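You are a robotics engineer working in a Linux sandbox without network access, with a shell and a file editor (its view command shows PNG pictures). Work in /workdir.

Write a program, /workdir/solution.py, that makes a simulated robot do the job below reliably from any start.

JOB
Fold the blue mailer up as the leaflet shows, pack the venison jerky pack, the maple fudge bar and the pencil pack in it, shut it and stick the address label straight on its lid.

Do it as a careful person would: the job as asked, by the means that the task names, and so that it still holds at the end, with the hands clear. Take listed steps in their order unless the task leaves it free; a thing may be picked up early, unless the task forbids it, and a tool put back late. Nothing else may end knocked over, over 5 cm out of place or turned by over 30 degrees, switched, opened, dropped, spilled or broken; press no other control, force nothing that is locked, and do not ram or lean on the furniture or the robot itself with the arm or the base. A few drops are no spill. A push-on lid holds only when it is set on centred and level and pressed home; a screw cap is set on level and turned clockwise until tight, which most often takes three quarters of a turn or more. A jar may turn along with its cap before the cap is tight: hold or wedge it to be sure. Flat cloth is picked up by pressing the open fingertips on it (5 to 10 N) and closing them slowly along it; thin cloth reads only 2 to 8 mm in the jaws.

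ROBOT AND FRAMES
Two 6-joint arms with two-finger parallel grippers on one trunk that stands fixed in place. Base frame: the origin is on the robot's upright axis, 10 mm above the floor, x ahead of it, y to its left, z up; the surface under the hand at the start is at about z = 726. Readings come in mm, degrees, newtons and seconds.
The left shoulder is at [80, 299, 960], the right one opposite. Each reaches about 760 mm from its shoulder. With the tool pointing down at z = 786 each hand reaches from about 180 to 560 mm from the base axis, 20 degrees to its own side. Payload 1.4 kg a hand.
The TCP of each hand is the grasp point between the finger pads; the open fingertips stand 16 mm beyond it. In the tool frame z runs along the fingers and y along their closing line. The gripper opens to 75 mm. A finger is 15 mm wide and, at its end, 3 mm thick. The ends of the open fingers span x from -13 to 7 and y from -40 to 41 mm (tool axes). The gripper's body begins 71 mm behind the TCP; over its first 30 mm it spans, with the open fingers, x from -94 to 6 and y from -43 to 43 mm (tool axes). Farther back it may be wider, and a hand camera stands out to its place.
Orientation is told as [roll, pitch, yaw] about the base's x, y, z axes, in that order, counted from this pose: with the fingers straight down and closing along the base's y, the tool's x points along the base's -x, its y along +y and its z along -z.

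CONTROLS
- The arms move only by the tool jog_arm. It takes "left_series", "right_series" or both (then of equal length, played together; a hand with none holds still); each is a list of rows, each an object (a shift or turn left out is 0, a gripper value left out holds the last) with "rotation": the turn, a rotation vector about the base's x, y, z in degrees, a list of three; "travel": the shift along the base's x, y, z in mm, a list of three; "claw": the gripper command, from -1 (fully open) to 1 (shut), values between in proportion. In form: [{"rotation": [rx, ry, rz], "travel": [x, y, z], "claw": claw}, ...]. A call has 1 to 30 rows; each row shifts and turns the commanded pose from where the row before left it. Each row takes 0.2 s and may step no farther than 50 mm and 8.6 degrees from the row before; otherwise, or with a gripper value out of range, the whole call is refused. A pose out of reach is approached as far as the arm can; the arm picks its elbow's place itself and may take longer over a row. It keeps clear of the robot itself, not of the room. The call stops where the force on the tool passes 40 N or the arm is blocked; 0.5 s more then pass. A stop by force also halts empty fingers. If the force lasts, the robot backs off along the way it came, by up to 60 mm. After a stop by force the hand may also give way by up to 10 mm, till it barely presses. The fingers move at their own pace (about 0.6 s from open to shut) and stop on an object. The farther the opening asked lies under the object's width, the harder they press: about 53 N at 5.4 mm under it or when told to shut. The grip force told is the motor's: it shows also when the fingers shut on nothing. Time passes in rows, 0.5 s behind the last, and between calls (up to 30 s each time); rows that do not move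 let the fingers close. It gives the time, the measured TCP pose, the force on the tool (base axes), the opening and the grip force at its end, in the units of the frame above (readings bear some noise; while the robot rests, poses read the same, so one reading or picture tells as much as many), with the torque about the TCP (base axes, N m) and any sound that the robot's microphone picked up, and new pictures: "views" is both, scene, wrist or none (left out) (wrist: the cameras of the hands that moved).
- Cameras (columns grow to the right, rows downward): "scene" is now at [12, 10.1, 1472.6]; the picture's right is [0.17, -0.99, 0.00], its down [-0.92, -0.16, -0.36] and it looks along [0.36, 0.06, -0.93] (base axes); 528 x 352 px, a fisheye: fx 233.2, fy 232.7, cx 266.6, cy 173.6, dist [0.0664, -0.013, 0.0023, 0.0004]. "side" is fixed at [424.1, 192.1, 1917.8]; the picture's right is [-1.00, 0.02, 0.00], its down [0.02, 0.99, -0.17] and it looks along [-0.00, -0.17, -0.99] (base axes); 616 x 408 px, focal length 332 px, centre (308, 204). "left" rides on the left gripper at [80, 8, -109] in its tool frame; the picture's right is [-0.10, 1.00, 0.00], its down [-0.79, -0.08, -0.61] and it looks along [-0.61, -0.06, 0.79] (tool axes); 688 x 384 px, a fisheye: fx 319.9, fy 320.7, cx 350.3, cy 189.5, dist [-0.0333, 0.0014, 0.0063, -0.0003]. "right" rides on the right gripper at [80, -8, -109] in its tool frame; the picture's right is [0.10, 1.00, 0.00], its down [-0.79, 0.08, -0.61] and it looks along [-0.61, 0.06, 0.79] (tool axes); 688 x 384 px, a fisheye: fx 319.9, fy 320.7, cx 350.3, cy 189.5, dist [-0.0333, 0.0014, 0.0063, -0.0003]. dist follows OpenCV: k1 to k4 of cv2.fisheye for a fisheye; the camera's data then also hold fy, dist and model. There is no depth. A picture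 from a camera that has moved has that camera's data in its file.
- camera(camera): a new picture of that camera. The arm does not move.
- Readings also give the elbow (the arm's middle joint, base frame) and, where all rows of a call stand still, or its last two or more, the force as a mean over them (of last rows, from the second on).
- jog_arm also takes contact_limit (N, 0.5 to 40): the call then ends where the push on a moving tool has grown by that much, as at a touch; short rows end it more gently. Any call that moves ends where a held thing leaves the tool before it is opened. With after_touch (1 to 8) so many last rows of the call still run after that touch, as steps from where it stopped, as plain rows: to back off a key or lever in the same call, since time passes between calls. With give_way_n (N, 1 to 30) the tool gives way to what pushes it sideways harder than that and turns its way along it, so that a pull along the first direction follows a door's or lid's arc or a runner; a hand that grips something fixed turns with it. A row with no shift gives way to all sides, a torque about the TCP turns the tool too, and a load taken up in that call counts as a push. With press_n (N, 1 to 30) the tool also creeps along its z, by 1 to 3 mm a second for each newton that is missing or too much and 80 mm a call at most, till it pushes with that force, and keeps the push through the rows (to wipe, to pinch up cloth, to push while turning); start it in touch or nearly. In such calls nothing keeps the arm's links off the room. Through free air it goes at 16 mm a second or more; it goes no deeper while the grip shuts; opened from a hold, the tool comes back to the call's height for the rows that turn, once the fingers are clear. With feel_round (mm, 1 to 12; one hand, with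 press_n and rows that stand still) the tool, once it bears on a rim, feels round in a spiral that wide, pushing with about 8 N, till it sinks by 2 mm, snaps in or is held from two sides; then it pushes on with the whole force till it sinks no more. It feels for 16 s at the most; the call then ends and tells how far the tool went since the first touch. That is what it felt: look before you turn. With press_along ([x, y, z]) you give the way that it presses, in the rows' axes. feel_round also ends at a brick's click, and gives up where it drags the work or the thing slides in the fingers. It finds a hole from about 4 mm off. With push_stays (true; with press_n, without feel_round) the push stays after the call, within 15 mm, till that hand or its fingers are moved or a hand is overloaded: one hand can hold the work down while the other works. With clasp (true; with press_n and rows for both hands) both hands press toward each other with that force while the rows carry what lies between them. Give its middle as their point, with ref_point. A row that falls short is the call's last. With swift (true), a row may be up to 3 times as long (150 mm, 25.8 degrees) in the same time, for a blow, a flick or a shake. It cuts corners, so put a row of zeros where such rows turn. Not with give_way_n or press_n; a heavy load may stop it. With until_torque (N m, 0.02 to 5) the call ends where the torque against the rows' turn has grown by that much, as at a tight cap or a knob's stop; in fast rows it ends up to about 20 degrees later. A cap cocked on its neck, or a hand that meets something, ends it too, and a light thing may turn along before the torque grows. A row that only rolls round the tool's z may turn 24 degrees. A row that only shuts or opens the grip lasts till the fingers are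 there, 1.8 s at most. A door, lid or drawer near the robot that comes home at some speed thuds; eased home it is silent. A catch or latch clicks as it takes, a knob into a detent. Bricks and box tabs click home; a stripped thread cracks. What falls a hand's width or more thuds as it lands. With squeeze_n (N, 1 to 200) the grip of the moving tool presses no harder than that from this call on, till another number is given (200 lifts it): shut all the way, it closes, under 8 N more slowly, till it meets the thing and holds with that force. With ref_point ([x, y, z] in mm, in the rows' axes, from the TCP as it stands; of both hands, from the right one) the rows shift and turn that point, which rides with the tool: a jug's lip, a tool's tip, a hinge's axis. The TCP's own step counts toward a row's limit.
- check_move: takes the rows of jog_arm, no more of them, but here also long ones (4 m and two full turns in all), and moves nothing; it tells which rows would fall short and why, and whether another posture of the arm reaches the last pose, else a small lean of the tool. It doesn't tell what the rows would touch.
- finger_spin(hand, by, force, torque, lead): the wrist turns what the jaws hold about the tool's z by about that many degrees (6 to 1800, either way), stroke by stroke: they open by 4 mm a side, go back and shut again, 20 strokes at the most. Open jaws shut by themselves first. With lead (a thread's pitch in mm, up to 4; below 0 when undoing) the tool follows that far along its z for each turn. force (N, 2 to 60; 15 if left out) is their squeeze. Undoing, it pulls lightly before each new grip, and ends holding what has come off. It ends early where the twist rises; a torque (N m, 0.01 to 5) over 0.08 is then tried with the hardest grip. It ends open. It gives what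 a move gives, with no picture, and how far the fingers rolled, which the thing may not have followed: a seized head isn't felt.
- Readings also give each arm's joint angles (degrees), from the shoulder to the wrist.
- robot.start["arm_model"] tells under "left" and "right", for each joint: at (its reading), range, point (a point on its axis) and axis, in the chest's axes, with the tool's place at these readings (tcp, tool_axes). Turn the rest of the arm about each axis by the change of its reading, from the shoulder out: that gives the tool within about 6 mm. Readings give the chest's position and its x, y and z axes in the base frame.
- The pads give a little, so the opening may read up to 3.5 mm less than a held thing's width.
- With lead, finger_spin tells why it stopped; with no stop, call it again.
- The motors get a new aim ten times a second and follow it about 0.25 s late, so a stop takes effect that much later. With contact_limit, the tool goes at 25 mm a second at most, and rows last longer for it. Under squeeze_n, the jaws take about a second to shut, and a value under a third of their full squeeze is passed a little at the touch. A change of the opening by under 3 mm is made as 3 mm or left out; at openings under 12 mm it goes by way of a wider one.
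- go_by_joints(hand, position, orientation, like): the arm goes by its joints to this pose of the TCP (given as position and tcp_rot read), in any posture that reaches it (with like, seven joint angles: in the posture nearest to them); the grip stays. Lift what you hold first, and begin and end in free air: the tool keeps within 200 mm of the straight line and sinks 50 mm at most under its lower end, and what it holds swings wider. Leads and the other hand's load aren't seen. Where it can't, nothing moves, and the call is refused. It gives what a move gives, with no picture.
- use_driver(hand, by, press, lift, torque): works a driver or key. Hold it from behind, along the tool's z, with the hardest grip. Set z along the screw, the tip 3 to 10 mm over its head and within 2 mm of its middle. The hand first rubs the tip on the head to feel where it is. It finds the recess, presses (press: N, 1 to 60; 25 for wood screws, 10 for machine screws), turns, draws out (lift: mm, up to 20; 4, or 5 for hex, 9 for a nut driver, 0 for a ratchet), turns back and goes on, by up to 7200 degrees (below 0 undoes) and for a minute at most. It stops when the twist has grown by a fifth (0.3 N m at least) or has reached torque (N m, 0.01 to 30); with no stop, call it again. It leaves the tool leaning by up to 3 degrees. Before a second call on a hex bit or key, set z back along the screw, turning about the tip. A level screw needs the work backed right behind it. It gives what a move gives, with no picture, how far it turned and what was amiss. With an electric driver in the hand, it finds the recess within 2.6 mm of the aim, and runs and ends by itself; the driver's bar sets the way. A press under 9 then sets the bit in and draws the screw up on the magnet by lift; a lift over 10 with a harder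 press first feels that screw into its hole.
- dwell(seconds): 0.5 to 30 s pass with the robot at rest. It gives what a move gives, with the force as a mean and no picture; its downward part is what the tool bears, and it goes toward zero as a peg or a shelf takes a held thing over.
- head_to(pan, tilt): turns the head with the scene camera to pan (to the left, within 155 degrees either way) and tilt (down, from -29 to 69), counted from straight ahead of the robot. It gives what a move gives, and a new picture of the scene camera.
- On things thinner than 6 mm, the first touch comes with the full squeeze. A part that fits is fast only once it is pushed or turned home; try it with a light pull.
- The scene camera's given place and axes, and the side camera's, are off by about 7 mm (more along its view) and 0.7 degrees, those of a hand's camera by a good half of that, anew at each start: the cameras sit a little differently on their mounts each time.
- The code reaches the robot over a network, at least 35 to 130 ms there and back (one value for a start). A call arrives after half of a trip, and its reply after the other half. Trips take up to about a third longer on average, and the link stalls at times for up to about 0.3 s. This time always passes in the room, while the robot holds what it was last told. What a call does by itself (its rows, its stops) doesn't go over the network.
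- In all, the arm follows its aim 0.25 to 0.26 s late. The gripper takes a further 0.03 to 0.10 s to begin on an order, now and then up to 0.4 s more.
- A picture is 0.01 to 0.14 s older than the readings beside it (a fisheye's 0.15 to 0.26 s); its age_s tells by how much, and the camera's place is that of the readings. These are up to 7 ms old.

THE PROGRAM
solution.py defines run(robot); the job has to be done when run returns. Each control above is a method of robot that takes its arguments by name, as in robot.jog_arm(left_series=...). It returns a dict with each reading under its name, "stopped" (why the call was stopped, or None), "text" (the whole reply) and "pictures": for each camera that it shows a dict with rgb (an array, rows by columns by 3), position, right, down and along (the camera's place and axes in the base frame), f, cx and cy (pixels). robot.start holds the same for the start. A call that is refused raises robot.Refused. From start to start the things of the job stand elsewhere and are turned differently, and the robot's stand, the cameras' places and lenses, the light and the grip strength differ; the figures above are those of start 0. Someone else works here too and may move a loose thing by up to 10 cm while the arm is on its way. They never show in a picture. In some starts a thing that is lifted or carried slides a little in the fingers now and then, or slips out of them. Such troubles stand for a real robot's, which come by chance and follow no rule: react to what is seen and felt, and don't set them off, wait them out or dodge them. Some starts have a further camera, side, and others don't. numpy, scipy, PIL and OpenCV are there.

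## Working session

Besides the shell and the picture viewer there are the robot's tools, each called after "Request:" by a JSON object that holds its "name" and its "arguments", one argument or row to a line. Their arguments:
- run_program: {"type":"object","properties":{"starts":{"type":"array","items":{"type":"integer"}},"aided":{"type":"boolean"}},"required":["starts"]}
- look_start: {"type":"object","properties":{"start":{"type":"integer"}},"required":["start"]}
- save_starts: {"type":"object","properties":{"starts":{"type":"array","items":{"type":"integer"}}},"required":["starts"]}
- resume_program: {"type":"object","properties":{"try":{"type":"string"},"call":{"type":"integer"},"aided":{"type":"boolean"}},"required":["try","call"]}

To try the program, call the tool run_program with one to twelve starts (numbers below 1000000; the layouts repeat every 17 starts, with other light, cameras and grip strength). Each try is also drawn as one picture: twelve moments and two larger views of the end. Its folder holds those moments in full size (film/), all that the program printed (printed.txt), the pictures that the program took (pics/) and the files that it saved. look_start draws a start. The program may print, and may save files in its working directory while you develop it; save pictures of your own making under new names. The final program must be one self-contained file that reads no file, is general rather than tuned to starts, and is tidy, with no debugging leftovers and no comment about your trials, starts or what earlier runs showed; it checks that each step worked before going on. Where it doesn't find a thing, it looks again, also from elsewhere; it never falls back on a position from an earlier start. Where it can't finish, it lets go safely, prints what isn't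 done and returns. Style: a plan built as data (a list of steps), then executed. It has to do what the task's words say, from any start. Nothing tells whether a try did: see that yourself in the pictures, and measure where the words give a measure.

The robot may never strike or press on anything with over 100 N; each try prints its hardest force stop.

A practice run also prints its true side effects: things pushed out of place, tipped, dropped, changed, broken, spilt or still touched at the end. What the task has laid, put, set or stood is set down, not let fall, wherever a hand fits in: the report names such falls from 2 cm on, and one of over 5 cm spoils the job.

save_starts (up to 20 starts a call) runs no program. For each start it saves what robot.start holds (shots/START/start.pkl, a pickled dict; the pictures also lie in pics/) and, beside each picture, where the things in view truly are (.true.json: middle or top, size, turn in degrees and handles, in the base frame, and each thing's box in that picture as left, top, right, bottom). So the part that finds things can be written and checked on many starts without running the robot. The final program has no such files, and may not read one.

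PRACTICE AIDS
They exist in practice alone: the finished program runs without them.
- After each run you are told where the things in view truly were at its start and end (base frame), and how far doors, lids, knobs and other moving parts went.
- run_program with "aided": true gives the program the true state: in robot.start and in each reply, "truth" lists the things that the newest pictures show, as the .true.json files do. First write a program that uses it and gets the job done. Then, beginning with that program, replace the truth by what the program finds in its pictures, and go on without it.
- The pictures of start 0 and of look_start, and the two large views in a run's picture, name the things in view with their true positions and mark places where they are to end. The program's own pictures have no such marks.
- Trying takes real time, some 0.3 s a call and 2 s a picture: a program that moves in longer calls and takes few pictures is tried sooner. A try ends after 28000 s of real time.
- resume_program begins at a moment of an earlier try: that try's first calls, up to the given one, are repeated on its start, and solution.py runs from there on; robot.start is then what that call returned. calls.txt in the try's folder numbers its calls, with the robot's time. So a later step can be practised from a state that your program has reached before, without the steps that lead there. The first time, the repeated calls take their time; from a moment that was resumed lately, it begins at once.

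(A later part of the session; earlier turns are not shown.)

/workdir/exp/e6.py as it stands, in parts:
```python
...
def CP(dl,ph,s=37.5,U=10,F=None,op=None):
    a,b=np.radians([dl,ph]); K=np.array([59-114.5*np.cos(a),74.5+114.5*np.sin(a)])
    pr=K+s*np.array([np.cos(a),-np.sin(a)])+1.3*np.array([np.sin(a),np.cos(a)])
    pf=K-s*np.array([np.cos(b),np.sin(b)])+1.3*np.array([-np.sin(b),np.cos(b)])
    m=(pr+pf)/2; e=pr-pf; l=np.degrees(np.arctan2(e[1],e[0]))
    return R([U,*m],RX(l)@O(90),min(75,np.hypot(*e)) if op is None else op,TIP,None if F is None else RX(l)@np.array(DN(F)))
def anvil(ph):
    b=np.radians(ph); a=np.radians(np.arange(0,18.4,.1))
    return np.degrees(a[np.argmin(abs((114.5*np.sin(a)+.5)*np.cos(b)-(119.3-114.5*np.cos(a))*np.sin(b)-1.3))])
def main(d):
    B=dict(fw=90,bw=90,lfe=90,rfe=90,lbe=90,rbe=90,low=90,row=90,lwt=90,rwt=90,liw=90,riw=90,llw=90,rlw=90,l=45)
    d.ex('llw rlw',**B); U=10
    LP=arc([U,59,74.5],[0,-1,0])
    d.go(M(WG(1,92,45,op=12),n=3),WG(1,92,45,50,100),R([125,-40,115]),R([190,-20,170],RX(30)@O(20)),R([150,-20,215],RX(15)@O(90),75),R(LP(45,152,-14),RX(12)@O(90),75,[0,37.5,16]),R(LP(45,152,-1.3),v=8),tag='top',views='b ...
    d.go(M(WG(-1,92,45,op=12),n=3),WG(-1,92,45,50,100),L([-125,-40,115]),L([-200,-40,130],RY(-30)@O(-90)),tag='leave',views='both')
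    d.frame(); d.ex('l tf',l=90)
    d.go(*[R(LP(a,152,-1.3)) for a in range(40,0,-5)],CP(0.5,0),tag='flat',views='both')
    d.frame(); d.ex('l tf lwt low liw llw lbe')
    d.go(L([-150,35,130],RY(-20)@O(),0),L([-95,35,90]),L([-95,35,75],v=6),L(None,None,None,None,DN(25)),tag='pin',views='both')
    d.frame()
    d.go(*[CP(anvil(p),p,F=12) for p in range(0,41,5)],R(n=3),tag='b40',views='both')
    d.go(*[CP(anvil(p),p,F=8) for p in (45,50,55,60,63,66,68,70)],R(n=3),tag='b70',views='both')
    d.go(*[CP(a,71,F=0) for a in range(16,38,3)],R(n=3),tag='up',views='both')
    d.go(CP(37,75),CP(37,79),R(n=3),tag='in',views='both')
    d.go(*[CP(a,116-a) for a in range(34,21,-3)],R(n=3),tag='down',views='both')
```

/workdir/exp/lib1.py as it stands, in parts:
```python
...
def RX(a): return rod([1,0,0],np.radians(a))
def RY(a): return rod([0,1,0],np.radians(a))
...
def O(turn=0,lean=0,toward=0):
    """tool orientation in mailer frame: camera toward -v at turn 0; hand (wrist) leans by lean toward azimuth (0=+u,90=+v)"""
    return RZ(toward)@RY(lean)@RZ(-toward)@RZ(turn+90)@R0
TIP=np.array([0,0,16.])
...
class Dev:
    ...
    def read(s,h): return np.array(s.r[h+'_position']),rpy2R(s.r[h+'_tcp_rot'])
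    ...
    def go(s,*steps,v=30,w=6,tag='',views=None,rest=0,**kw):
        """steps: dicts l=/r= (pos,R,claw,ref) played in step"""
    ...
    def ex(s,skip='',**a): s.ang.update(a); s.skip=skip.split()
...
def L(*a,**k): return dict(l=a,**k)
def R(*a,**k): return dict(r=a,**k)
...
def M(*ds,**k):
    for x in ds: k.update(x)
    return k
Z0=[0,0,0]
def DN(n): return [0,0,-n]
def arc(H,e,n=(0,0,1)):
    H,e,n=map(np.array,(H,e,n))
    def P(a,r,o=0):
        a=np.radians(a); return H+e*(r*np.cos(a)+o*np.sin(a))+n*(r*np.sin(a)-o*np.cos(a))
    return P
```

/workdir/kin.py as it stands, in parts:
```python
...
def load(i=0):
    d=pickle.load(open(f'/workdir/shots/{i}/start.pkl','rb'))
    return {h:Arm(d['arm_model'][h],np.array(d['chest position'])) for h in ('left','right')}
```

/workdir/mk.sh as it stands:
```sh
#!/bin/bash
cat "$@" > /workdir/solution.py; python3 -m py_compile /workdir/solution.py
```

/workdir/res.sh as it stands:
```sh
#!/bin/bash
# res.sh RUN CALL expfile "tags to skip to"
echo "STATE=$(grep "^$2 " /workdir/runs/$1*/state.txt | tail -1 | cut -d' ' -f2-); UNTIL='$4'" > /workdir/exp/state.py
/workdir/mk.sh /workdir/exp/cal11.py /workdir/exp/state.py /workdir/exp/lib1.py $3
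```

View /workdir/v/a.png

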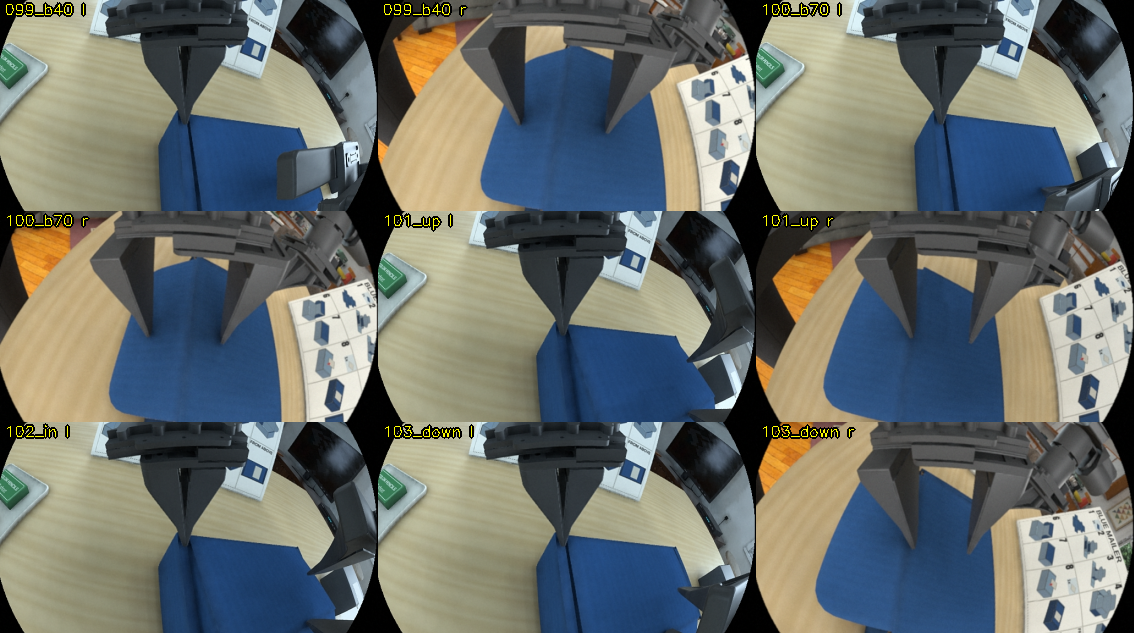

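```bash
cd /workdir; python3 - <<'EOF'
s=open('exp/e6.py').read()
s=s[:s.index("    d.go(*[CP(anvil(p),p,F=12)")]
s+='''    U=-10
    def T(v,z,l,**k): return R([U,v,z],RX(l)@O(90),75,[0,37.5,16],**k)
    A=arc([U,-57,78],[0,-1,0],[0,0,-1])
    d.go(T(-95,82,0),*[T(*A(a,52)[1:],a*.6) for a in range(0,51,10)],R(n=15),v=10,tag='b50',views='both')
    d.go(T(*A(28,52)[1:],25),T(-122,43,30),T(-106,42,36),v=8,tag='off',views='both')
    d.go(T(-100,62,36),T(-92,76,36),v=6,tag='up',views='both')
    d.go(T(-70,79,38),v=5,tag='in1',views='both')
    d.go(T(-50,79,32),R(n=8),v=5,tag='in2',views='both')
    d.go(T(-51,79,18),w=3,tag='dn1',views='both')
    d.go(T(-54,79,6),w=3,tag='dn2',views='both')
'''
open('exp/e6.py','w').write(s)
EOF
./res.sh 047 98 exp/e6.py "pin b50"; python3 dry.py 11
```

```text
99 b50 arms  23 
100 off arms  28 
101 up arms  37 
102 in1 arms  31 
103 in2 arms  29 
104 dn1 arms  13 
105 dn2 arms  7 
```

```bash
cd /workdir; sed -i 's/^    U=-10$/    U=10/' exp/e6.py; ./res.sh 047 98 exp/e6.py "pin b50"; python3 dry.py 11
```

```text
99 b50 arms  26 
103 in2 arms  43 
104 dn1 arms  21 
105 dn2 arms  11 
```

Request:
{"name": "resume_program", "arguments": {
  "try": "047_start11",
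  "call": 98,
  "aided": true
}}

```text
start 11: the program ran to its end; ended at 352 s after 7 calls; force stops 0; side effects: camp box lid is still touched; camp box flap is still touched; camp box left roll is still touched; picture: runs/048_start11/film.png
truly, at the start (base frame, mm): blue mailer middle [352.0, -4.0, 727.0], turned -89.0 degrees; venison jerky pack middle [437.0, 415.0, 738.0], turned -109.0 degrees; blue mailer inside top [356.0, -4.0, 729.0], turned -89.0 degrees; maple fudge bar middle [512.0, 386.0, 738.0], turned -111.0 degrees; pencil pack middle [586.0, 357.0, 738.0], turned -113.0 degrees; address label middle [381.0, -385.0, 801.0], turned -88.0 degrees; blue mailer front wall middle [256.0, -6.0, 727.0], turned to 0.0 degrees (shut 90.0, open 0.0); blue mailer right front ear middle [260.0, -127.0, 727.0], turned to -0.0 degrees (shut 90.0, open 0.0); blue mailer left front ear middle [255.0, 116.0, 727.0], turned to -0.0 degrees (shut 90.0, open 0.0); blue mailer right outer wall middle [354.0, -139.0, 727.0], turned to -0.0 degrees (shut 90.0, open 0.0); blue mailer left outer wall middle [349.0, 131.0, 727.0], turned to -0.0 degrees (shut 90.0, open 0.0); blue mailer right wall top middle [355.0, -179.0, 727.0], turned to 0.0 degrees (shut 90.0, open 0.0); blue mailer back wall middle [447.0, -2.0, 727.0], turned to -0.0 degrees (shut 90.0, open 0.0); blue mailer right back ear middle [448.0, -123.0, 727.0], turned to 0.0 degrees (shut 90.0, open 0.0); blue mailer left wall top middle [348.0, 171.0, 727.0], turned to 0.0 degrees (shut 90.0, open 0.0); blue mailer right inner wall middle [356.0, -218.0, 727.0], turned to 0.0 degrees (shut 90.0, open 0.0)
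truly, at the end (base frame, mm): blue mailer middle [452.0, -28.0, 727.0], turned -84.0 degrees; venison jerky pack middle [437.0, 415.0, 738.0], turned -109.0 degrees; maple fudge bar middle [512.0, 386.0, 738.0], turned -111.0 degrees; pencil pack middle [586.0, 357.0, 738.0], turned -113.0 degrees; address label middle [381.0, -385.0, 801.0], turned -88.0 degrees; blue mailer lid middle [453.0, -27.0, 803.0], turned to 87.6 degrees (shut 90.0, open 0.0); blue mailer left wall top middle [442.0, 66.0, 800.0], turned to 91.5 degrees (shut 90.0, open 0.0); blue mailer left lid wing middle [443.0, 60.0, 775.0], turned to 88.4 degrees (shut 90.0, open 0.0); blue mailer front wall middle [394.0, -34.0, 763.0], turned to 90.9 degrees (shut 90.0, open 0.0); blue mailer tuck flap middle [367.0, -36.0, 790.0], turned to 30.0 degrees (shut 90.0, open 0.0); blue mailer left outer wall middle [442.0, 70.0, 764.0], turned to 90.3 degrees (shut 90.0, open 0.0); blue mailer right wall top middle [461.0, -122.0, 800.0], turned to 94.6 degrees (shut 90.0, open 0.0); blue mailer back wall middle [510.0, -22.0, 764.0], turned to 90.0 degrees (shut 90.0, open 0.0); blue mailer right lid wing middle [461.0, -114.0, 775.0], turned to 89.1 degrees (shut 90.0, open 0.0); blue mailer right inner wall middle [461.0, -118.0, 764.0], turned to 84.8 degrees (shut 90.0, open 0.0); blue mailer right outer wall middle [462.0, -126.0, 764.0], turned to 89.7 degrees (shut 90.0, open 0.0)
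truly, parts that move: blue mailer front wall turns from 90 (shut) to 0 (open) degrees: 0 at the start, 0 to 91.1 on the way, 90.9 at the end; blue mailer right front ear turns from 90 (shut) to 0 (open) degrees: -0 at the start, -0 to 89.5 on the way, 89.5 at the end; blue mailer left front ear turns from 90 (shut) to 0 (open) degrees: -0 at the start, -0 to 90 on the way, 90 at the end; blue mailer right outer wall turns from 90 (shut) to 0 (open) degrees: -0 at the start, -0 to 89.7 on the way, 89.7 at the end; blue mailer left outer wall turns from 90 (shut) to 0 (open) degrees: -0 at the start, -0 to 90.3 on the way, 90.3 at the end; blue mailer right wall top turns from 90 (shut) to 0 (open) degrees: 0 at the start, 0 to 94.7 on the way, 94.6 at the end; blue mailer back wall turns from 90 (shut) to 0 (open) degrees: -0 at the start, -0 to 91.1 on the way, 90 at the end; blue mailer right back ear turns from 90 (shut) to 0 (open) degrees: 0 at the start, 0 to 0 on the way, 0 at the end
```

```bash
cd /workdir; cat runs/048*/log.txt; python3 show.py 048 3 0.55 b50:r off:r up:r in1:r in2:r dn1:r dn2:lrs
```

```text
99 t340 b50 r at [ 13.3 -89.6  50.4] err [ 3.3  0.8 12.3] F [-1.9 -9.2 24.2] g 74.7
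     tf=59 fw=91 lwt=90 l=86 bw=91
100 t342 off r at [  11.9 -114.1   39.9] err [ 1.9 -8.1 -2.1] F [ 0.4 -2.2  1.7] g 75.0
     tf=45 l=87
101 t344 up r at [ 10.  -95.4  71.9] err [ 0.  -3.4 -4.1] F [ 0.4 -1.5 -0.9] g 75.0
     tf=33 l=85
102 t346 in1 r at [ 12.8 -79.8  74.4] err [ 2.8 -9.8 -4.6] F [ 3.6 -7.3  1.3] g 75.0
     blue m[443.0, -24.0, 727.0] y-89.0 t0 tf=36 l=87
103 t348 in2 r at [ 20.4 -65.8  75.5] err [ 10.4 -15.8  -3.5] F [ 4.2 -7.8  4. ] g 75.0
     blue m[451.0, -27.0, 727.0] y-84.0 t0 l=88 row=90
104 t350 dn1 r at [ 16.6 -60.5  79. ] err [ 6.6 -9.5  0. ] F [ 3.9 -5.6  1.1] g 75.0
     blue m[452.0, -28.0, 727.0] y-84.0 t0 tf=31
105 t352 dn2 r at [ 10.2 -58.1  80.8] err [ 0.2 -4.1  1.8] F [-0.8 -0.8  1.4] g 75.0
     tf=30
```

View /workdir/v/a.png

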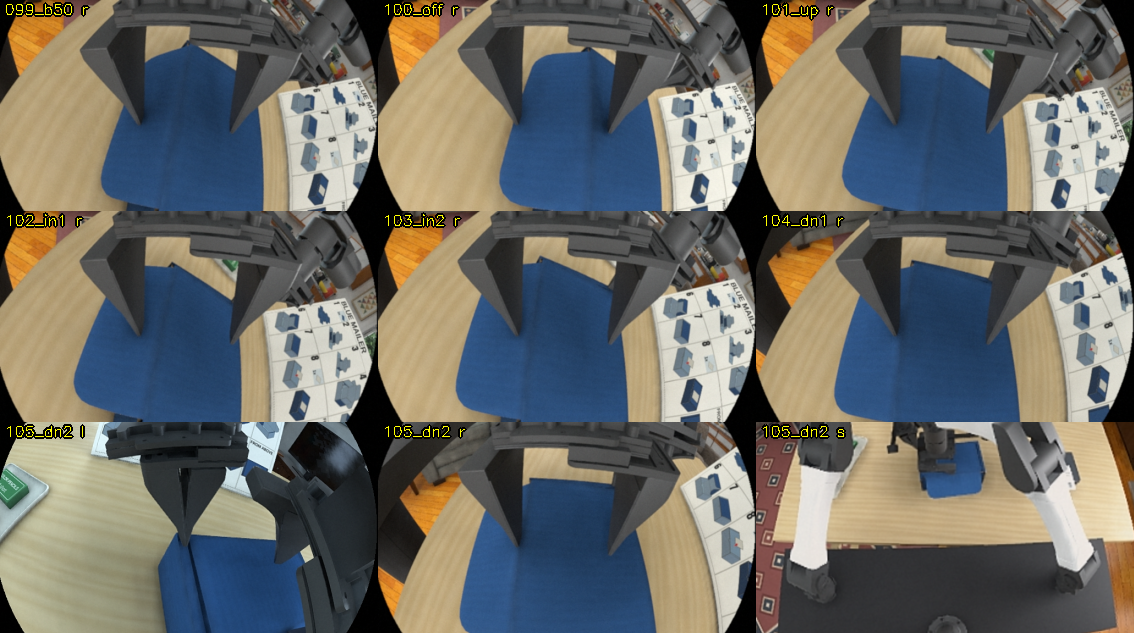

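```bash
cd /workdir; python3 - <<'EOF'
s=open('exp/e6.py').read()
s=s[:s.index("    U=10\n    def T")]
s+='''    U=-35; Q=RX(15)@RY(30)@O(90)
    def T(v,z,F=None,**k): return R([U,v,z],Q,0,TIP,None if F is None else [0,F,0],**k)
    d.go(M(R([10,-60,100]),L(None,None,None,None,DN(31))),T(-100,95),M(T(-103,60),v=8),M(T(-101,40,4),v=6),M(T(-97,16,6),v=6),R(n=3),tag='b50',views='both')
    d.go(T(-88,27),T(-80,43),v=5,tag='up',views='both')
    d.go(T(-72,63),T(-64,79),v=5,tag='in1',views='both')
    d.go(T(-46,80),R(n=5),v=5,tag='in2',views='both')
    d.go(T(-45,55),T(-45,55,0),v=5,tag='dn1',views='both')
'''
open('exp/e6.py','w').write(s)
EOF
./res.sh 047 98 exp/e6.py "pin b50"; python3 dry.py 11
```

```text
99 b50 arms  32 
103 dn1 r fw 1 [6, 7, -14]
```

```bash
cd /workdir; sed -i 's/T(-45,55),T(-45,55,0)/T(-44,58),T(-44,58,0)/' exp/e6.py; ./res.sh 047 98 exp/e6.py "pin b50"
```

```text
(no output)
```

Request:
{"name": "resume_program", "arguments": {
  "try": "047_start11",
  "call": 98,
  "aided": true
}}

```text
start 11: the program ran to its end; ended at 338 s after 2 calls; force stops 1, the hardest at 54 N; side effects: camp box flap is still touched; camp box left roll is still touched; picture: runs/049_start11/film.png
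truly, at the start (base frame, mm): blue mailer middle [352.0, -4.0, 727.0], turned -89.0 degrees; venison jerky pack middle [437.0, 415.0, 738.0], turned -109.0 degrees; blue mailer inside top [356.0, -4.0, 729.0], turned -89.0 degrees; maple fudge bar middle [512.0, 386.0, 738.0], turned -111.0 degrees; pencil pack middle [586.0, 357.0, 738.0], turned -113.0 degrees; address label middle [381.0, -385.0, 801.0], turned -88.0 degrees; blue mailer front wall middle [256.0, -6.0, 727.0], turned to 0.0 degrees (shut 90.0, open 0.0); blue mailer right front ear middle [260.0, -127.0, 727.0], turned to -0.0 degrees (shut 90.0, open 0.0); blue mailer left front ear middle [255.0, 116.0, 727.0], turned to -0.0 degrees (shut 90.0, open 0.0); blue mailer right outer wall middle [354.0, -139.0, 727.0], turned to -0.0 degrees (shut 90.0, open 0.0); blue mailer left outer wall middle [349.0, 131.0, 727.0], turned to -0.0 degrees (shut 90.0, open 0.0); blue mailer right wall top middle [355.0, -179.0, 727.0], turned to 0.0 degrees (shut 90.0, open 0.0); blue mailer back wall middle [447.0, -2.0, 727.0], turned to -0.0 degrees (shut 90.0, open 0.0); blue mailer right back ear middle [448.0, -123.0, 727.0], turned to 0.0 degrees (shut 90.0, open 0.0); blue mailer left wall top middle [348.0, 171.0, 727.0], turned to 0.0 degrees (shut 90.0, open 0.0); blue mailer right inner wall middle [356.0, -218.0, 727.0], turned to 0.0 degrees (shut 90.0, open 0.0)
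truly, at the end (base frame, mm): blue mailer middle [446.0, -23.0, 727.0], turned -91.0 degrees; venison jerky pack middle [437.0, 415.0, 738.0], turned -109.0 degrees; maple fudge bar middle [512.0, 386.0, 738.0], turned -111.0 degrees; pencil pack middle [586.0, 357.0, 738.0], turned -113.0 degrees; address label middle [381.0, -385.0, 801.0], turned -88.0 degrees; blue mailer tuck flap middle [365.0, -22.0, 781.0], turned to 45.4 degrees (shut 90.0, open 0.0); blue mailer left wall top middle [447.0, 71.0, 800.0], turned to 94.1 degrees (shut 90.0, open 0.0); blue mailer front wall middle [387.0, -22.0, 763.0], turned to 91.1 degrees (shut 90.0, open 0.0); blue mailer left lid wing middle [446.0, 65.0, 775.0], turned to 88.4 degrees (shut 90.0, open 0.0); blue mailer left outer wall middle [447.0, 75.0, 764.0], turned to 90.3 degrees (shut 90.0, open 0.0); blue mailer left inner wall middle [447.0, 68.0, 764.0], turned to 86.2 degrees (shut 90.0, open 0.0); blue mailer lid middle [446.0, -23.0, 802.0], turned to 86.9 degrees (shut 90.0, open 0.0); blue mailer back wall middle [504.0, -24.0, 764.0], turned to 91.1 degrees (shut 90.0, open 0.0); blue mailer right lid wing middle [444.0, -111.0, 775.0], turned to 89.1 degrees (shut 90.0, open 0.0); blue mailer right wall top middle [445.0, -118.0, 800.0], turned to 94.6 degrees (shut 90.0, open 0.0); blue mailer right inner wall middle [445.0, -115.0, 764.0], turned to 84.8 degrees (shut 90.0, open 0.0)
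truly, parts that move: blue mailer front wall turns from 90 (shut) to 0 (open) degrees: 0 at the start, 0 to 91.1 on the way, 91.1 at the end; blue mailer right front ear turns from 90 (shut) to 0 (open) degrees: -0 at the start, -0 to 89.5 on the way, 89.5 at the end; blue mailer left front ear turns from 90 (shut) to 0 (open) degrees: -0 at the start, -0 to 90 on the way, 90 at the end; blue mailer right outer wall turns from 90 (shut) to 0 (open) degrees: -0 at the start, -0 to 89.7 on the way, 89.7 at the end; blue mailer left outer wall turns from 90 (shut) to 0 (open) degrees: -0 at the start, -0 to 90.3 on the way, 90.3 at the end; blue mailer right wall top turns from 90 (shut) to 0 (open) degrees: 0 at the start, 0 to 94.7 on the way, 94.6 at the end; blue mailer back wall turns from 90 (shut) to 0 (open) degrees: -0 at the start, -0 to 91.1 on the way, 91.1 at the end; blue mailer right back ear turns from 90 (shut) to 0 (open) degrees: 0 at the start, 0 to 0 on the way, 0 at the end
```

```bash
cd /workdir; cat runs/049*/log.txt; python3 show.py 049 3 0.55 b50:r up:r in1:r in2:r dn1:rl
```

```text
99 t338 b50 l at [-88.2  40.2  83.9] err [6.8 5.2 8.9] F [-1.4  0.6  7.3] g 0.0
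99 t338 b50 r at [-31.  -92.3  60.9] err [ 4.   4.7 44.9] F [ 4.9 -5.8 11.7] g 0.0
    !! ['stopped in row 17 (right hand): the force on the tool passed its limit at 54 N (the readings are from after the stop); the commanded pose is now the m']
     tf=45 lwt=94 fw=91 liw=86 l=87 bw=91
    !! ['']
```

View /workdir/v/a.png

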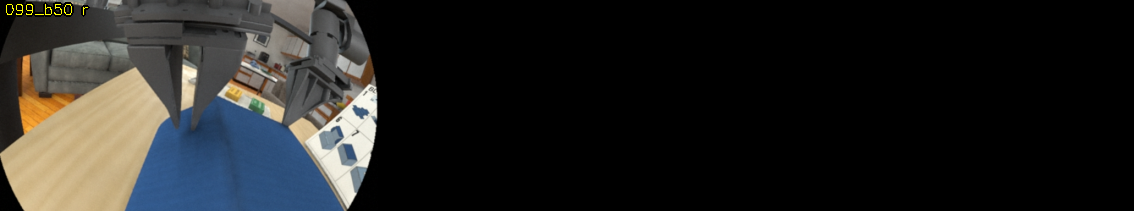

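```bash
cd /workdir; python3 - <<'EOF'
s=open('exp/e6.py').read()
s=s[:s.index("    U=-35; Q=")]
s+='''    U=-35
    def T(v,z,l,F=None,**k): return R([U,v,z],RX(l)@RY(30)@O(90),0,TIP,None if F is None else [0,F,0],**k)
    A=arc([U,-57,78],[0,-1,0],[0,0,-1])
    d.go(M(R([10,-60,100]),L(None,None,None,None,DN(30))),T(-104,95,15),*[M(T(*A(a,48)[1:],20+a/2),v=8) for a in range(0,51,10)],R(n=15),tag='b50',views='both')
    d.go(T(*A(22,50)[1:],40),T(-145,62,40),T(-145,20,40),T(-103,20,40),v=15,tag='round',views='both')
    d.go(T(-104,36,40),T(-102,50,40,3),T(-95,66,40,6),v=5,tag='up',views='both')
    d.go(T(-85,78,36),T(-68,81,30),v=5,tag='in1',views='both')
    d.go(T(-44,81,22),R(n=5),v=5,tag='in2',views='both')
    d.go(T(-44,58,12),T(-44,58,12,0),v=5,tag='dn1',views='both')
'''
open('exp/e6.py','w').write(s)
EOF
./res.sh 047 98 exp/e6.py "pin b50"; python3 dry.py 11
```

```text
100 b50 arms  32 ; r body -13 [-80, 36, -240]
101 round r body -56 [-80, 36, -240]
102 up r body -15 [-80, 36, -240]
103 in1 r body 0 [-80, 36, -240]
105 dn1 r fw 5 [6, 7, -14]
```

```bash
cd /workdir; python3 - <<'EOF'
s=open('exp/e6.py').read()
s=s.replace("20+a/2","15+a/4").replace("T(*A(22,50)[1:],40),T(-145,62,40),T(-145,20,40),T(-103,20,40)","T(*A(18,50)[1:],20),T(-132,62,20),T(-128,25,20),T(-106,28,33)").replace("T(-104,36,40),T(-102,50,40,3),T(-95,66,40,6)","T(-105,36,33,2),T(-102,50,33,4),T(-95,66,33,6)").replace("T(-85,78,36)","T(-85,78,33)")
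open('exp/e6.py','w').write(s)
EOF
./res.sh 047 98 exp/e6.py "pin b50"; python3 dry.py 11
```

```text
100 b50 arms  32 
101 round r body 6 [-80, 36, -240]
102 up r body 7 [-80, 36, -240]
105 dn1 r fw 5 [6, 7, -14]
```

Request:
{"name": "resume_program", "arguments": {
  "try": "047_start11",
  "call": 98,
  "aided": true
}}

```text
start 11: the program ran to its end; ended at 339 s after 2 calls; force stops 1, the hardest at 54 N; side effects: camp box flap is still touched; camp box left roll is still touched; picture: runs/050_start11/film.png
truly, at the start (base frame, mm): blue mailer middle [352.0, -4.0, 727.0], turned -89.0 degrees; venison jerky pack middle [437.0, 415.0, 738.0], turned -109.0 degrees; blue mailer inside top [356.0, -4.0, 729.0], turned -89.0 degrees; maple fudge bar middle [512.0, 386.0, 738.0], turned -111.0 degrees; pencil pack middle [586.0, 357.0, 738.0], turned -113.0 degrees; address label middle [381.0, -385.0, 801.0], turned -88.0 degrees; blue mailer front wall middle [256.0, -6.0, 727.0], turned to 0.0 degrees (shut 90.0, open 0.0); blue mailer right front ear middle [260.0, -127.0, 727.0], turned to -0.0 degrees (shut 90.0, open 0.0); blue mailer left front ear middle [255.0, 116.0, 727.0], turned to -0.0 degrees (shut 90.0, open 0.0); blue mailer right outer wall middle [354.0, -139.0, 727.0], turned to -0.0 degrees (shut 90.0, open 0.0); blue mailer left outer wall middle [349.0, 131.0, 727.0], turned to -0.0 degrees (shut 90.0, open 0.0); blue mailer right wall top middle [355.0, -179.0, 727.0], turned to 0.0 degrees (shut 90.0, open 0.0); blue mailer back wall middle [447.0, -2.0, 727.0], turned to -0.0 degrees (shut 90.0, open 0.0); blue mailer right back ear middle [448.0, -123.0, 727.0], turned to 0.0 degrees (shut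 90.0, open 0.0); blue mailer left wall top middle [348.0, 171.0, 727.0], turned to 0.0 degrees (shut 90.0, open 0.0); blue mailer right inner wall middle [356.0, -218.0, 727.0], turned to 0.0 degrees (shut 90.0, open 0.0)
truly, at the end (base frame, mm): blue mailer middle [450.0, -24.0, 727.0], turned -92.0 degrees; venison jerky pack middle [437.0, 415.0, 738.0], turned -109.0 degrees; maple fudge bar middle [512.0, 386.0, 738.0], turned -111.0 degrees; pencil pack middle [586.0, 357.0, 738.0], turned -113.0 degrees; address label middle [381.0, -385.0, 801.0], turned -88.0 degrees; blue mailer tuck flap middle [368.0, -22.0, 782.0], turned to 44.3 degrees (shut 90.0, open 0.0); blue mailer left wall top middle [453.0, 71.0, 800.0], turned to 94.1 degrees (shut 90.0, open 0.0); blue mailer front wall middle [392.0, -23.0, 763.0], turned to 91.1 degrees (shut 90.0, open 0.0); blue mailer left lid wing middle [452.0, 63.0, 775.0], turned to 88.3 degrees (shut 90.0, open 0.0); blue mailer left outer wall middle [453.0, 74.0, 764.0], turned to 89.7 degrees (shut 90.0, open 0.0); blue mailer left front ear middle [421.0, 72.0, 762.0], turned to 89.5 degrees (shut 90.0, open 0.0); blue mailer lid middle [450.0, -24.0, 802.0], turned to 87.0 degrees (shut 90.0, open 0.0); blue mailer back wall middle [508.0, -26.0, 764.0], turned to 91.1 degrees (shut 90.0, open 0.0); blue mailer right lid wing middle [446.0, -112.0, 775.0], turned to 89.1 degrees (shut 90.0, open 0.0); blue mailer right wall top middle [447.0, -120.0, 800.0], turned to 94.6 degrees (shut 90.0, open 0.0); blue mailer right inner wall middle [447.0, -116.0, 764.0], turned to 84.8 degrees (shut 90.0, open 0.0)
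truly, parts that move: blue mailer front wall turns from 90 (shut) to 0 (open) degrees: 0 at the start, 0 to 91.1 on the way, 91.1 at the end; blue mailer right front ear turns from 90 (shut) to 0 (open) degrees: -0 at the start, -0 to 89.5 on the way, 89.5 at the end; blue mailer left front ear turns from 90 (shut) to 0 (open) degrees: -0 at the start, -0 to 90 on the way, 89.5 at the end; blue mailer right outer wall turns from 90 (shut) to 0 (open) degrees: -0 at the start, -0 to 89.7 on the way, 89.7 at the end; blue mailer left outer wall turns from 90 (shut) to 0 (open) degrees: -0 at the start, -0 to 90.3 on the way, 89.7 at the end; blue mailer right wall top turns from 90 (shut) to 0 (open) degrees: 0 at the start, 0 to 94.7 on the way, 94.6 at the end; blue mailer back wall turns from 90 (shut) to 0 (open) degrees: -0 at the start, -0 to 91.1 on the way, 91.1 at the end; blue mailer right back ear turns from 90 (shut) to 0 (open) degrees: 0 at the start, 0 to 0 on the way, 0 at the end
```

```bash
cd /workdir; cat runs/050*/log.txt; python3 show.py 050 3 0.55 round:r up:r in1:r in2:r dn1:rl
```

```text
99 t339 b50 l at [-87.2  43.2  83.8] err [7.8 8.2 8.8] F [-1.3  0.9  7.7] g 0.0
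99 t339 b50 r at [-33.  -89.3  59.7] err [ 2.  -1.5 18.5] F [ 3.6 -5.   7.7] g 0.0
    !! ['stopped in row 20 (right hand): the force on the tool passed its limit at 54 N (the readings are from after the stop); the commanded pose is now the m']
     tf=44 lwt=94 fw=91 low=90 l=87 bw=91
    !! ['']Traceback (most recent call last):
  File "/workdir/show.py", line 22, in <module>
    H=max(i.shape[0] for i in ims);W=max(i.shape[1] for i in ims)
ValueError: max() iterable argument is empty
```

View /workdir/v/a.png

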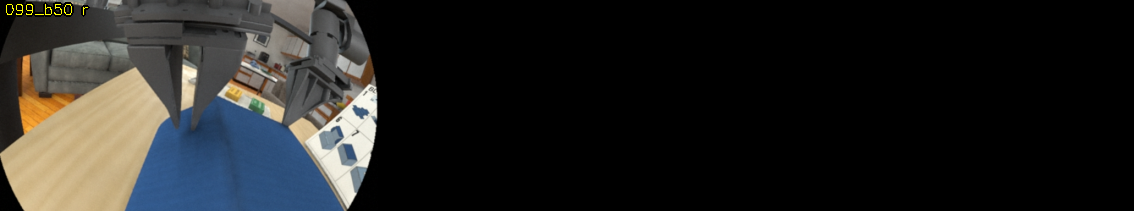

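```bash
cd /workdir; python3 -c "
import pickle,glob
for r in ('049','050'):
  d=pickle.load(open(glob.glob(f'runs/{r}*/s099*')[0],'rb')); print(d['text'][:900])
"; ls runs/050*/film
```

```text
t: 338.1
left_position: [493.7, 72.9, 818.1]
left_tcp_rot: [-22.9, 2.4, 3.3]
left_ft_force: [0.6, 1.4, 7.3]
left_ft_torque: [-0.07, -0.02, -0.04]
left_grip_width: 0.0
left_finger_force: 41.1
left_joint angles: [18.4, 60.4, 0.0, 54.2, 58.7, 67.9, 23.5]
left_elbow: [297.2, 221.2, 1090.0]
right_position: [363.6, 7.3, 802.3]
right_tcp_rot: [-21.0, -27.5, 102.5]
right_ft_force: [-5.8, -4.9, 11.7]
right_ft_torque: [-0.04, 0.04, 0.02]
right_grip_width: 0.0
right_finger_force: 0.3
right_joint angles: [46.1, 27.1, 0.0, 119.9, 0.0, 80.7, -48.5]
right_elbow: [157.0, -198.8, 1194.9]
left joints allow a turn about the tool's z of: [140.0, -90.0]
right joints allow a turn about the tool's z of: [170.0, -70.0]
chest position: [-0.0, 0.0, 959.8]
chest axes: [[1.0, 0.0, 0.0002], [0.0, 1.0, 0.0001], [-0.0002, -0.0001, 1.0]]
head pan, tilt: [-2.0, 68.8]
stops so far: 1, the hardest at 54 N
stopped in row 1
00_329s.png
01_329s.png
02_334s.png
03_334s.png
04_334s.png
05_334s.png
06_339s.png
07_339s.png
08_339s.png
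09_339s.png
10_339s.png
11_339s.pngTraceback (most recent call last):
  File "<string>", line 4, in <module>
    d=pickle.load(open(glob.glob(f'runs/{r}*/s099*')[0],'rb')); print(d['text'][:900])
                       ~~~~~~~~~~~~~~~~~~~~~~~~~~~~~^^^
IndexError: list index out of range
```

```bash
cd /workdir; python3 - <<'EOF'
s=open('exp/e6.py').read()
s=s.replace("A=arc([U,-57,78]","A=arc([U,-55.5,80]").replace("A(a,48)[1:]","A(a,48,4)[1:]").replace("range(0,51,10)],R(n=15)","range(5,46,10)],R(n=20)")
open('exp/e6.py','w').write(s)
EOF
./res.sh 047 98 exp/e6.py "pin b50"; python3 dry.py 11
```

```text
100 b50 arms  32 
101 round r body 6 [-80, 36, -240]
102 up r body 7 [-80, 36, -240]
105 dn1 r fw 5 [6, 7, -14]
```

Request:
{"name": "resume_program", "arguments": {
  "try": "047_start11",
  "call": 98,
  "aided": true
}}

```text
start 11: the program ran to its end; ended at 355 s after 7 calls; force stops 0; side effects: camp box left roll is still touched; camp box flap is still touched; picture: runs/051_start11/film.png
truly, at the start (base frame, mm): blue mailer middle [352.0, -4.0, 727.0], turned -89.0 degrees; venison jerky pack middle [437.0, 415.0, 738.0], turned -109.0 degrees; blue mailer inside top [356.0, -4.0, 729.0], turned -89.0 degrees; maple fudge bar middle [512.0, 386.0, 738.0], turned -111.0 degrees; pencil pack middle [586.0, 357.0, 738.0], turned -113.0 degrees; address label middle [381.0, -385.0, 801.0], turned -88.0 degrees; blue mailer front wall middle [256.0, -6.0, 727.0], turned to 0.0 degrees (shut 90.0, open 0.0); blue mailer right front ear middle [260.0, -127.0, 727.0], turned to -0.0 degrees (shut 90.0, open 0.0); blue mailer left front ear middle [255.0, 116.0, 727.0], turned to -0.0 degrees (shut 90.0, open 0.0); blue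 mailer right outer wall middle [354.0, -139.0, 727.0], turned to -0.0 degrees (shut 90.0, open 0.0); blue mailer left outer wall middle [349.0, 131.0, 727.0], turned to -0.0 degrees (shut 90.0, open 0.0); blue mailer right wall top middle [355.0, -179.0, 727.0], turned to 0.0 degrees (shut 90.0, open 0.0); blue mailer back wall middle [447.0, -2.0, 727.0], turned to -0.0 degrees (shut 90.0, open 0.0); blue mailer right back ear middle [448.0, -123.0, 727.0], turned to 0.0 degrees (shut 90.0, open 0.0); blue mailer left wall top middle [348.0, 171.0, 727.0], turned to 0.0 degrees (shut 90.0, open 0.0); blue mailer right inner wall middle [356.0, -218.0, 727.0], turned to 0.0 degrees (shut 90.0, open 0.0)
truly, at the end (base frame, mm): blue mailer middle [444.0, -24.0, 727.0], turned -89.0 degrees; venison jerky pack middle [437.0, 415.0, 738.0], turned -109.0 degrees; blue mailer inside top [448.0, -24.0, 729.0], turned -89.0 degrees; maple fudge bar middle [512.0, 386.0, 738.0], turned -111.0 degrees; pencil pack middle [586.0, 357.0, 738.0], turned -113.0 degrees; address label middle [381.0, -385.0, 801.0], turned -88.0 degrees; blue mailer left lid wing middle [455.0, 65.0, 839.0], turned to 87.2 degrees (shut 90.0, open 0.0); blue mailer front wall middle [385.0, -25.0, 763.0], turned to 90.8 degrees (shut 90.0, open 0.0); blue mailer left wall top middle [442.0, 71.0, 800.0], turned to 94.1 degrees (shut 90.0, open 0.0); blue mailer left back ear middle [476.0, 72.0, 764.0], turned to 90.0 degrees (shut 90.0, open 0.0); blue mailer left front ear middle [410.0, 71.0, 762.0], turned to 90.0 degrees (shut 90.0, open 0.0); blue mailer left outer wall middle [442.0, 74.0, 764.0], turned to 90.3 degrees (shut 90.0, open 0.0); blue mailer left inner wall middle [442.0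, 68.0, 764.0], turned to 86.2 degrees (shut 90.0, open 0.0); blue mailer tuck flap middle [441.0, -24.0, 872.0], turned to 128.4 degrees (shut 90.0, open 0.0); blue mailer lid middle [481.0, -23.0, 851.0], turned to 30.4 degrees (shut 90.0, open 0.0); blue mailer back wall middle [505.0, -22.0, 764.0], turned to 86.7 degrees (shut 90.0, open 0.0)
truly, parts that move: blue mailer front wall turns from 90 (shut) to 0 (open) degrees: 0 at the start, 0 to 91.1 on the way, 90.8 at the end; blue mailer right front ear turns from 90 (shut) to 0 (open) degrees: -0 at the start, -0 to 89.5 on the way, 89.5 at the end; blue mailer left front ear turns from 90 (shut) to 0 (open) degrees: -0 at the start, -0 to 90 on the way, 90 at the end; blue mailer right outer wall turns from 90 (shut) to 0 (open) degrees: -0 at the start, -0 to 89.7 on the way, 89.7 at the end; blue mailer left outer wall turns from 90 (shut) to 0 (open) degrees: -0 at the start, -0 to 90.3 on the way, 90.3 at the end; blue mailer right wall top turns from 90 (shut) to 0 (open) degrees: 0 at the start, 0 to 94.7 on the way, 94.6 at the end; blue mailer back wall turns from 90 (shut) to 0 (open) degrees: -0 at the start, -0 to 91.1 on the way, 86.7 at the end; blue mailer right back ear turns from 90 (shut) to 0 (open) degrees: 0 at the start, 0 to 0 on the way, 0 at the end
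```

```bash
cd /workdir; cat runs/051*/log.txt; python3 show.py 051 3 0.55 round:r up:r in1:r in2:r dn1:rl
```

```text
100 t343 b50 l at [-93.1  36.3  76. ] err [1.9 1.3 1. ] F [-2.7 -0.7 28.4] g 0.0
100 t343 b50 r at [-33.2 -88.9  56.6] err [1.8 3.4 7.7] F [  9.7 -14.7  27.9] g 0.0
     tf=62 fw=91 lwt=94 liw=86 l=86 bw=91
101 t346 round r at [ -33.  -114.2   22.1] err [ 2.  -8.2 -5.9] F [ 0.8 -1.7  1.8] g 0.0
     blue m[442.0, -23.0, 727.0] y-89.0 t0 tf=46 l=81 bw=90
102 t348 up r at [-29.8 -94.5  62.6] err [ 5.2  0.5 -3.4] F [ 0.4 -4.  -0.9] g 0.0
     blue m[443.0, -23.0, 728.0] y-89.0 t1 tf=66 l=63 bw=87
103 t350 in1 r at [-32.  -62.1  84.7] err [3.  5.9 3.7] F [ 3.6 -5.3  1.5] g 0.0
     tf=95 l=42
104 t353 in2 r at [-33.  -36.3  84.1] err [2.  7.7 3.1] F [ 3.4 -4.7  1. ] g 0.0
     blue m[444.0, -23.0, 727.0] y-89.0 t0 llw=88 tf=120 l=31 rlw=85
105 t354 dn1 r at [-38.1 -42.5  60.7] err [-3.1  1.5  2.7] F [-1.3 -0.4  4.3] g 0.0
     blue m[444.0, -24.0, 727.0] y-89.0 t0 lbe=90 tf=128
```

View /workdir/v/a.png

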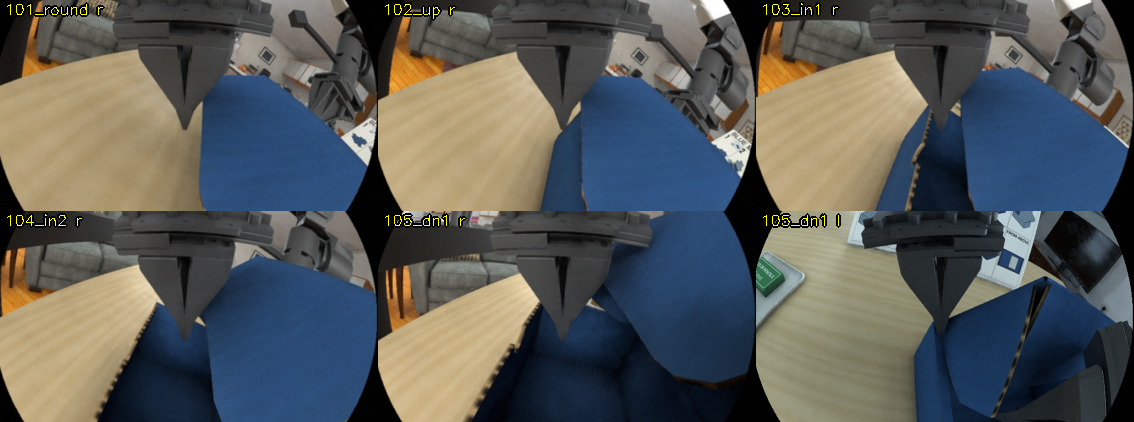

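```bash
cd /workdir; python3 - <<'EOF'
s=open('exp/e6.py').read()
s=s[:s.index("    U=-35\n")]
s+='''    U=-10
    def T(v,z,l,F=None,**k): return R([U,v,z],RX(l)@RY(30)@O(90),0,TIP,None if F is None else [0,F,0],**k)
    A=arc([U,-55.5,80],[0,-1,0],[0,0,-1])
    d.go(M(R([10,-60,100]),L(None,None,None,None,DN(25))),T(-104,95,15),*[M(T(*A(a,48,4)[1:],15+a/4),v=8) for a in range(0,41,10)],R(n=15),tag='b50',views='both')
    d.go(T(*A(15,50)[1:],20),T(-132,66,20),T(-130,38,20),T(-112,38,22),v=15,tag='round',views='both')
    d.go(T(-107,42,22,3),T(-102,52,22,5),T(-95,66,20,5),v=5,tag='up',views='both')
    d.go(T(-85,78,18),T(-68,80,15,4),v=5,tag='in1',views='both')
    d.go(T(-48,80,12),R(n=5),v=5,tag='in2',views='both')
    d.go(T(-47,58,10),T(-47,58,10,1),v=5,tag='dn1',views='both')
    P=arc([-72,59,74.5],[0,-1,0]); d.ex('',l=44,tf=112)
    d.go(L(None,None,None,None,Z0),L([-115,30,110]),L([-115,20,160],RY(-28)@O()),L(P(56,70,-3)),tag='over',views='both')
    d.ex('l tf')
    d.go(*[L(P(a,70,-3)) for a in (50,45,40,35,30,26)],v=5,tag='lid',views='both')
    d.go(M(T(-50,84,10,0),L(P(20,70,-3)),v=5),T(-75,100,10),T(-75,130,10),R([160,-60,150]),tag='out',views='both')
    d.go(*[L(P(a,70,-3)) for a in (15,10,5,0)],L(None,None,None,None,DN(15)),L(n=5),v=5,tag='home',views='both')
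    d.go(L(None,None,None,None,Z0),L([-90,-10,130]),L([-200,-40,130],RY(-30)@O(-90)),tag='end',views='both')
'''
open('exp/e6.py','w').write(s)
EOF
./res.sh 047 98 exp/e6.py "pin b50"; python3 dry.py 11
```

```text
100 b50 arms  32 
105 dn1 r fw 5 [6, 7, -14]
106 over r fw 5 [6, 7, -14]; r l 0 [-27, -43, -75]; r tf 0 [-31, -7, -14]
107 lid r fw 5 [6, 7, -14]; l llw 0 [6, 0, -14]
108 out l llw 0 [-6, 0, -14]
109 home l llw 0 [-12, 0, -14]
110 end l llw 0 [-37, 0, -14]
```

```bash
cd /workdir; python3 - <<'EOF'
s=open('exp/e6.py').read()
s=s.replace("T(-85,78,18),T(-68,80,15,4)","T(-85,78,20),T(-68,80,20,4)").replace("T(-48,80,12)","T(-48,80,20)").replace("T(-47,58,10),T(-47,58,10,1)","T(-45,62,20),T(-45,62,20,1)").replace("T(-50,84,10,0)","T(-52,84,20,0)").replace("T(-75,100,10),T(-75,130,10)","T(-75,100,20),T(-75,130,20)")
open('exp/e6.py','w').write(s)
EOF
./res.sh 047 98 exp/e6.py "pin b50"; python3 dry.py 11 | grep -v llw
```

```text
100 b50 arms  32 
105 dn1 r fw 7 [6, 7, -14]
106 over r fw 7 [6, 7, -14]; r tf 0 [0, -10, -24]
```

Request:
{"name": "resume_program", "arguments": {
  "try": "047_start11",
  "call": 98,
  "aided": true
}}

```text
start 11: the program ran to its end; ended at 369 s after 12 calls; force stops 0; side effects: none; picture: runs/052_start11/film.png
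truly, at the start (base frame, mm): blue mailer middle [352.0, -4.0, 727.0], turned -89.0 degrees; venison jerky pack middle [437.0, 415.0, 738.0], turned -109.0 degrees; blue mailer inside top [356.0, -4.0, 729.0], turned -89.0 degrees; maple fudge bar middle [512.0, 386.0, 738.0], turned -111.0 degrees; pencil pack middle [586.0, 357.0, 738.0], turned -113.0 degrees; address label middle [381.0, -385.0, 801.0], turned -88.0 degrees; blue mailer front wall middle [256.0, -6.0, 727.0], turned to 0.0 degrees (shut 90.0, open 0.0); blue mailer right front ear middle [260.0, -127.0, 727.0], turned to -0.0 degrees (shut 90.0, open 0.0); blue mailer left front ear middle [255.0, 116.0, 727.0], turned to -0.0 degrees (shut 90.0, open 0.0); blue mailer right outer wall middle [354.0, -139.0, 727.0], turned to -0.0 degrees (shut 90.0, open 0.0); blue mailer left outer wall middle [349.0, 131.0, 727.0], turned to -0.0 degrees (shut 90.0, open 0.0); blue mailer right wall top middle [355.0, -179.0, 727.0], turned to 0.0 degrees (shut 90.0, open 0.0); blue mailer back wall middle [447.0, -2.0, 727.0], turned to -0.0 degrees (shut 90.0, open 0.0); blue mailer right back ear middle [448.0, -123.0, 727.0], turned to 0.0 degrees (shut 90.0, open 0.0); blue mailer left wall top middle [348.0, 171.0, 727.0], turned to 0.0 degrees (shut 90.0, open 0.0); blue mailer right inner wall middle [356.0, -218.0, 727.0], turned to 0.0 degrees (shut 90.0, open 0.0)
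truly, at the end (base frame, mm): venison jerky pack middle [437.0, 415.0, 738.0], turned -109.0 degrees; maple fudge bar middle [512.0, 386.0, 738.0], turned -111.0 degrees; pencil pack middle [586.0, 357.0, 738.0], turned -113.0 degrees; address label middle [381.0, -385.0, 801.0], turned -88.0 degrees; blue mailer left wall top middle [449.0, 75.0, 800.0], turned to 91.1 degrees (shut 90.0, open 0.0); blue mailer right wall top middle [475.0, -114.0, 800.0], turned to 94.6 degrees (shut 90.0, open 0.0); blue mailer left outer wall middle [448.0, 78.0, 764.0], turned to 89.6 degrees (shut 90.0, open 0.0); blue mailer left lid wing middle [451.0, 68.0, 771.0], turned to 88.6 degrees (shut 90.0, open 0.0); blue mailer left inner wall middle [449.0, 72.0, 764.0], turned to 88.9 degrees (shut 90.0, open 0.0); blue mailer right outer wall middle [475.0, -117.0, 764.0], turned to 89.7 degrees (shut 90.0, open 0.0); blue mailer right lid wing middle [475.0, -106.0, 770.0], turned to 89.2 degrees (shut 90.0, open 0.0); blue mailer right inner wall middle [474.0, -110.0, 764.0], turned to 84.8 degrees (shut 90.0, open 0.0); blue mailer front wall middle [403.0, -28.0, 763.0], turned to 89.3 degrees (shut 90.0, open 0.0); blue mailer lid middle [462.0, -19.0, 798.0], turned to 91.4 degrees (shut 90.0, open 0.0); blue mailer tuck flap middle [406.0, -27.0, 762.0], turned to 88.2 degrees (shut 90.0, open 0.0); label feeder middle [422.0, -384.0, 763.0], turned -88.0 degrees
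truly, parts that move: blue mailer front wall turns from 90 (shut) to 0 (open) degrees: 0 at the start, 0 to 91.1 on the way, 89.3 at the end; blue mailer right front ear turns from 90 (shut) to 0 (open) degrees: -0 at the start, -0 to 89.5 on the way, 89.5 at the end; blue mailer left front ear turns from 90 (shut) to 0 (open) degrees: -0 at the start, -0 to 90 on the way, 89.5 at the end; blue mailer right outer wall turns from 90 (shut) to 0 (open) degrees: -0 at the start, -0 to 89.7 on the way, 89.7 at the end; blue mailer left outer wall turns from 90 (shut) to 0 (open) degrees: -0 at the start, -0 to 90.3 on the way, 89.6 at the end; blue mailer right wall top turns from 90 (shut) to 0 (open) degrees: 0 at the start, 0 to 94.7 on the way, 94.6 at the end; blue mailer back wall turns from 90 (shut) to 0 (open) degrees: -0 at the start, -0 to 91.1 on the way, 89.6 at the end; blue mailer right back ear turns from 90 (shut) to 0 (open) degrees: 0 at the start, 0 to 0 on the way, 0 at the end
```

```bash
cd /workdir; cat runs/052*/log.txt; python3 show.py 052 3 0.55 round:r in2:r dn1:r over:r lid:r out:l home:r end:ls
```

```text
100 t342 b50 l at [-92.7  36.5  77.4] err [2.3 1.5 2.4] F [-2.7 -0.1 25.1] g 0.0
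100 t342 b50 r at [ -8.8 -88.9  59.4] err [1.2 5.9 7.2] F [  8.8 -11.7  24.8] g 0.0
     tf=59 fw=91 lwt=90 l=86 bw=91
101 t344 round r at [  -8.7 -120.5   33.3] err [ 1.3 -8.5 -4.7] F [ 3.  -5.7  1.2] g 0.0
     blue m[443.0, -23.0, 727.0] y-89.0 t0 tf=43
102 t346 up r at [ -2.8 -99.7  59.8] err [ 7.2 -4.7 -6.2] F [ 1.6 -4.8 -3.9] g 0.0
     blue m[446.0, -25.0, 728.0] y-88.0 t0 tf=70 l=72 bw=88
103 t349 in1 r at [ -3.8 -69.4  77.4] err [ 6.2 -1.4 -2.6] F [ 2.7 -5.8  0.8] g 0.0
     blue m[446.0, -25.0, 727.0] y-87.0 t0 tf=101 liw=89 l=56
104 t351 in2 r at [ -4.7 -48.5  77.6] err [ 5.3 -0.5 -2.4] F [ 2.  -3.3  0.4] g 0.0
     blue m[447.0, -25.0, 727.0] y-87.0 t0 tf=120 l=51
105 t353 dn1 r at [ -9.4 -44.2  62.8] err [0.6 0.8 0.8] F [-0.  -1.4  3.3] g 0.0
     tf=123 l=54
106 t355 over l at [-71.6  24.2 136.4] err [0.4 1.8 2.2] F [-0.5 -0.7  0.4] g 0.0
     blue m[462.0, -22.0, 727.0] y-85.0 t0 fw=90 tf=111 llw=88 low=90
107 t358 lid l at [-71.3   3.6 113.9] err [0.7 6.2 6. ] F [-2.5  3.3  5.7] g 0.0
     tf=114 l=59
108 t361 out l at [-69.8  -3.2 105.1] err [2.2 2.5 3.8] F [-1.4 -0.5  1.9] g 0.0
108 t361 out r at [160.8 -59.3 148.4] err [ 0.8  0.7 -1.6] F [-1.   3.9 -0.2] g 0.0
     blue m[462.0, -23.0, 727.0] y-82.0 t0 l=67 tf=104 bw=90 fw=89
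109 t365 home l at [-73.7  -8.3  76.2] err [-1.7  2.7 -1.3] F [-1.3 -1.8 11.2] g 0.0
     l=91 tf=88
110 t369 end l at [-199.2  -38.5  129.4] err [ 0.8  1.5 -0.6] F [-0.2  4.7  0.6] g 0.0
```

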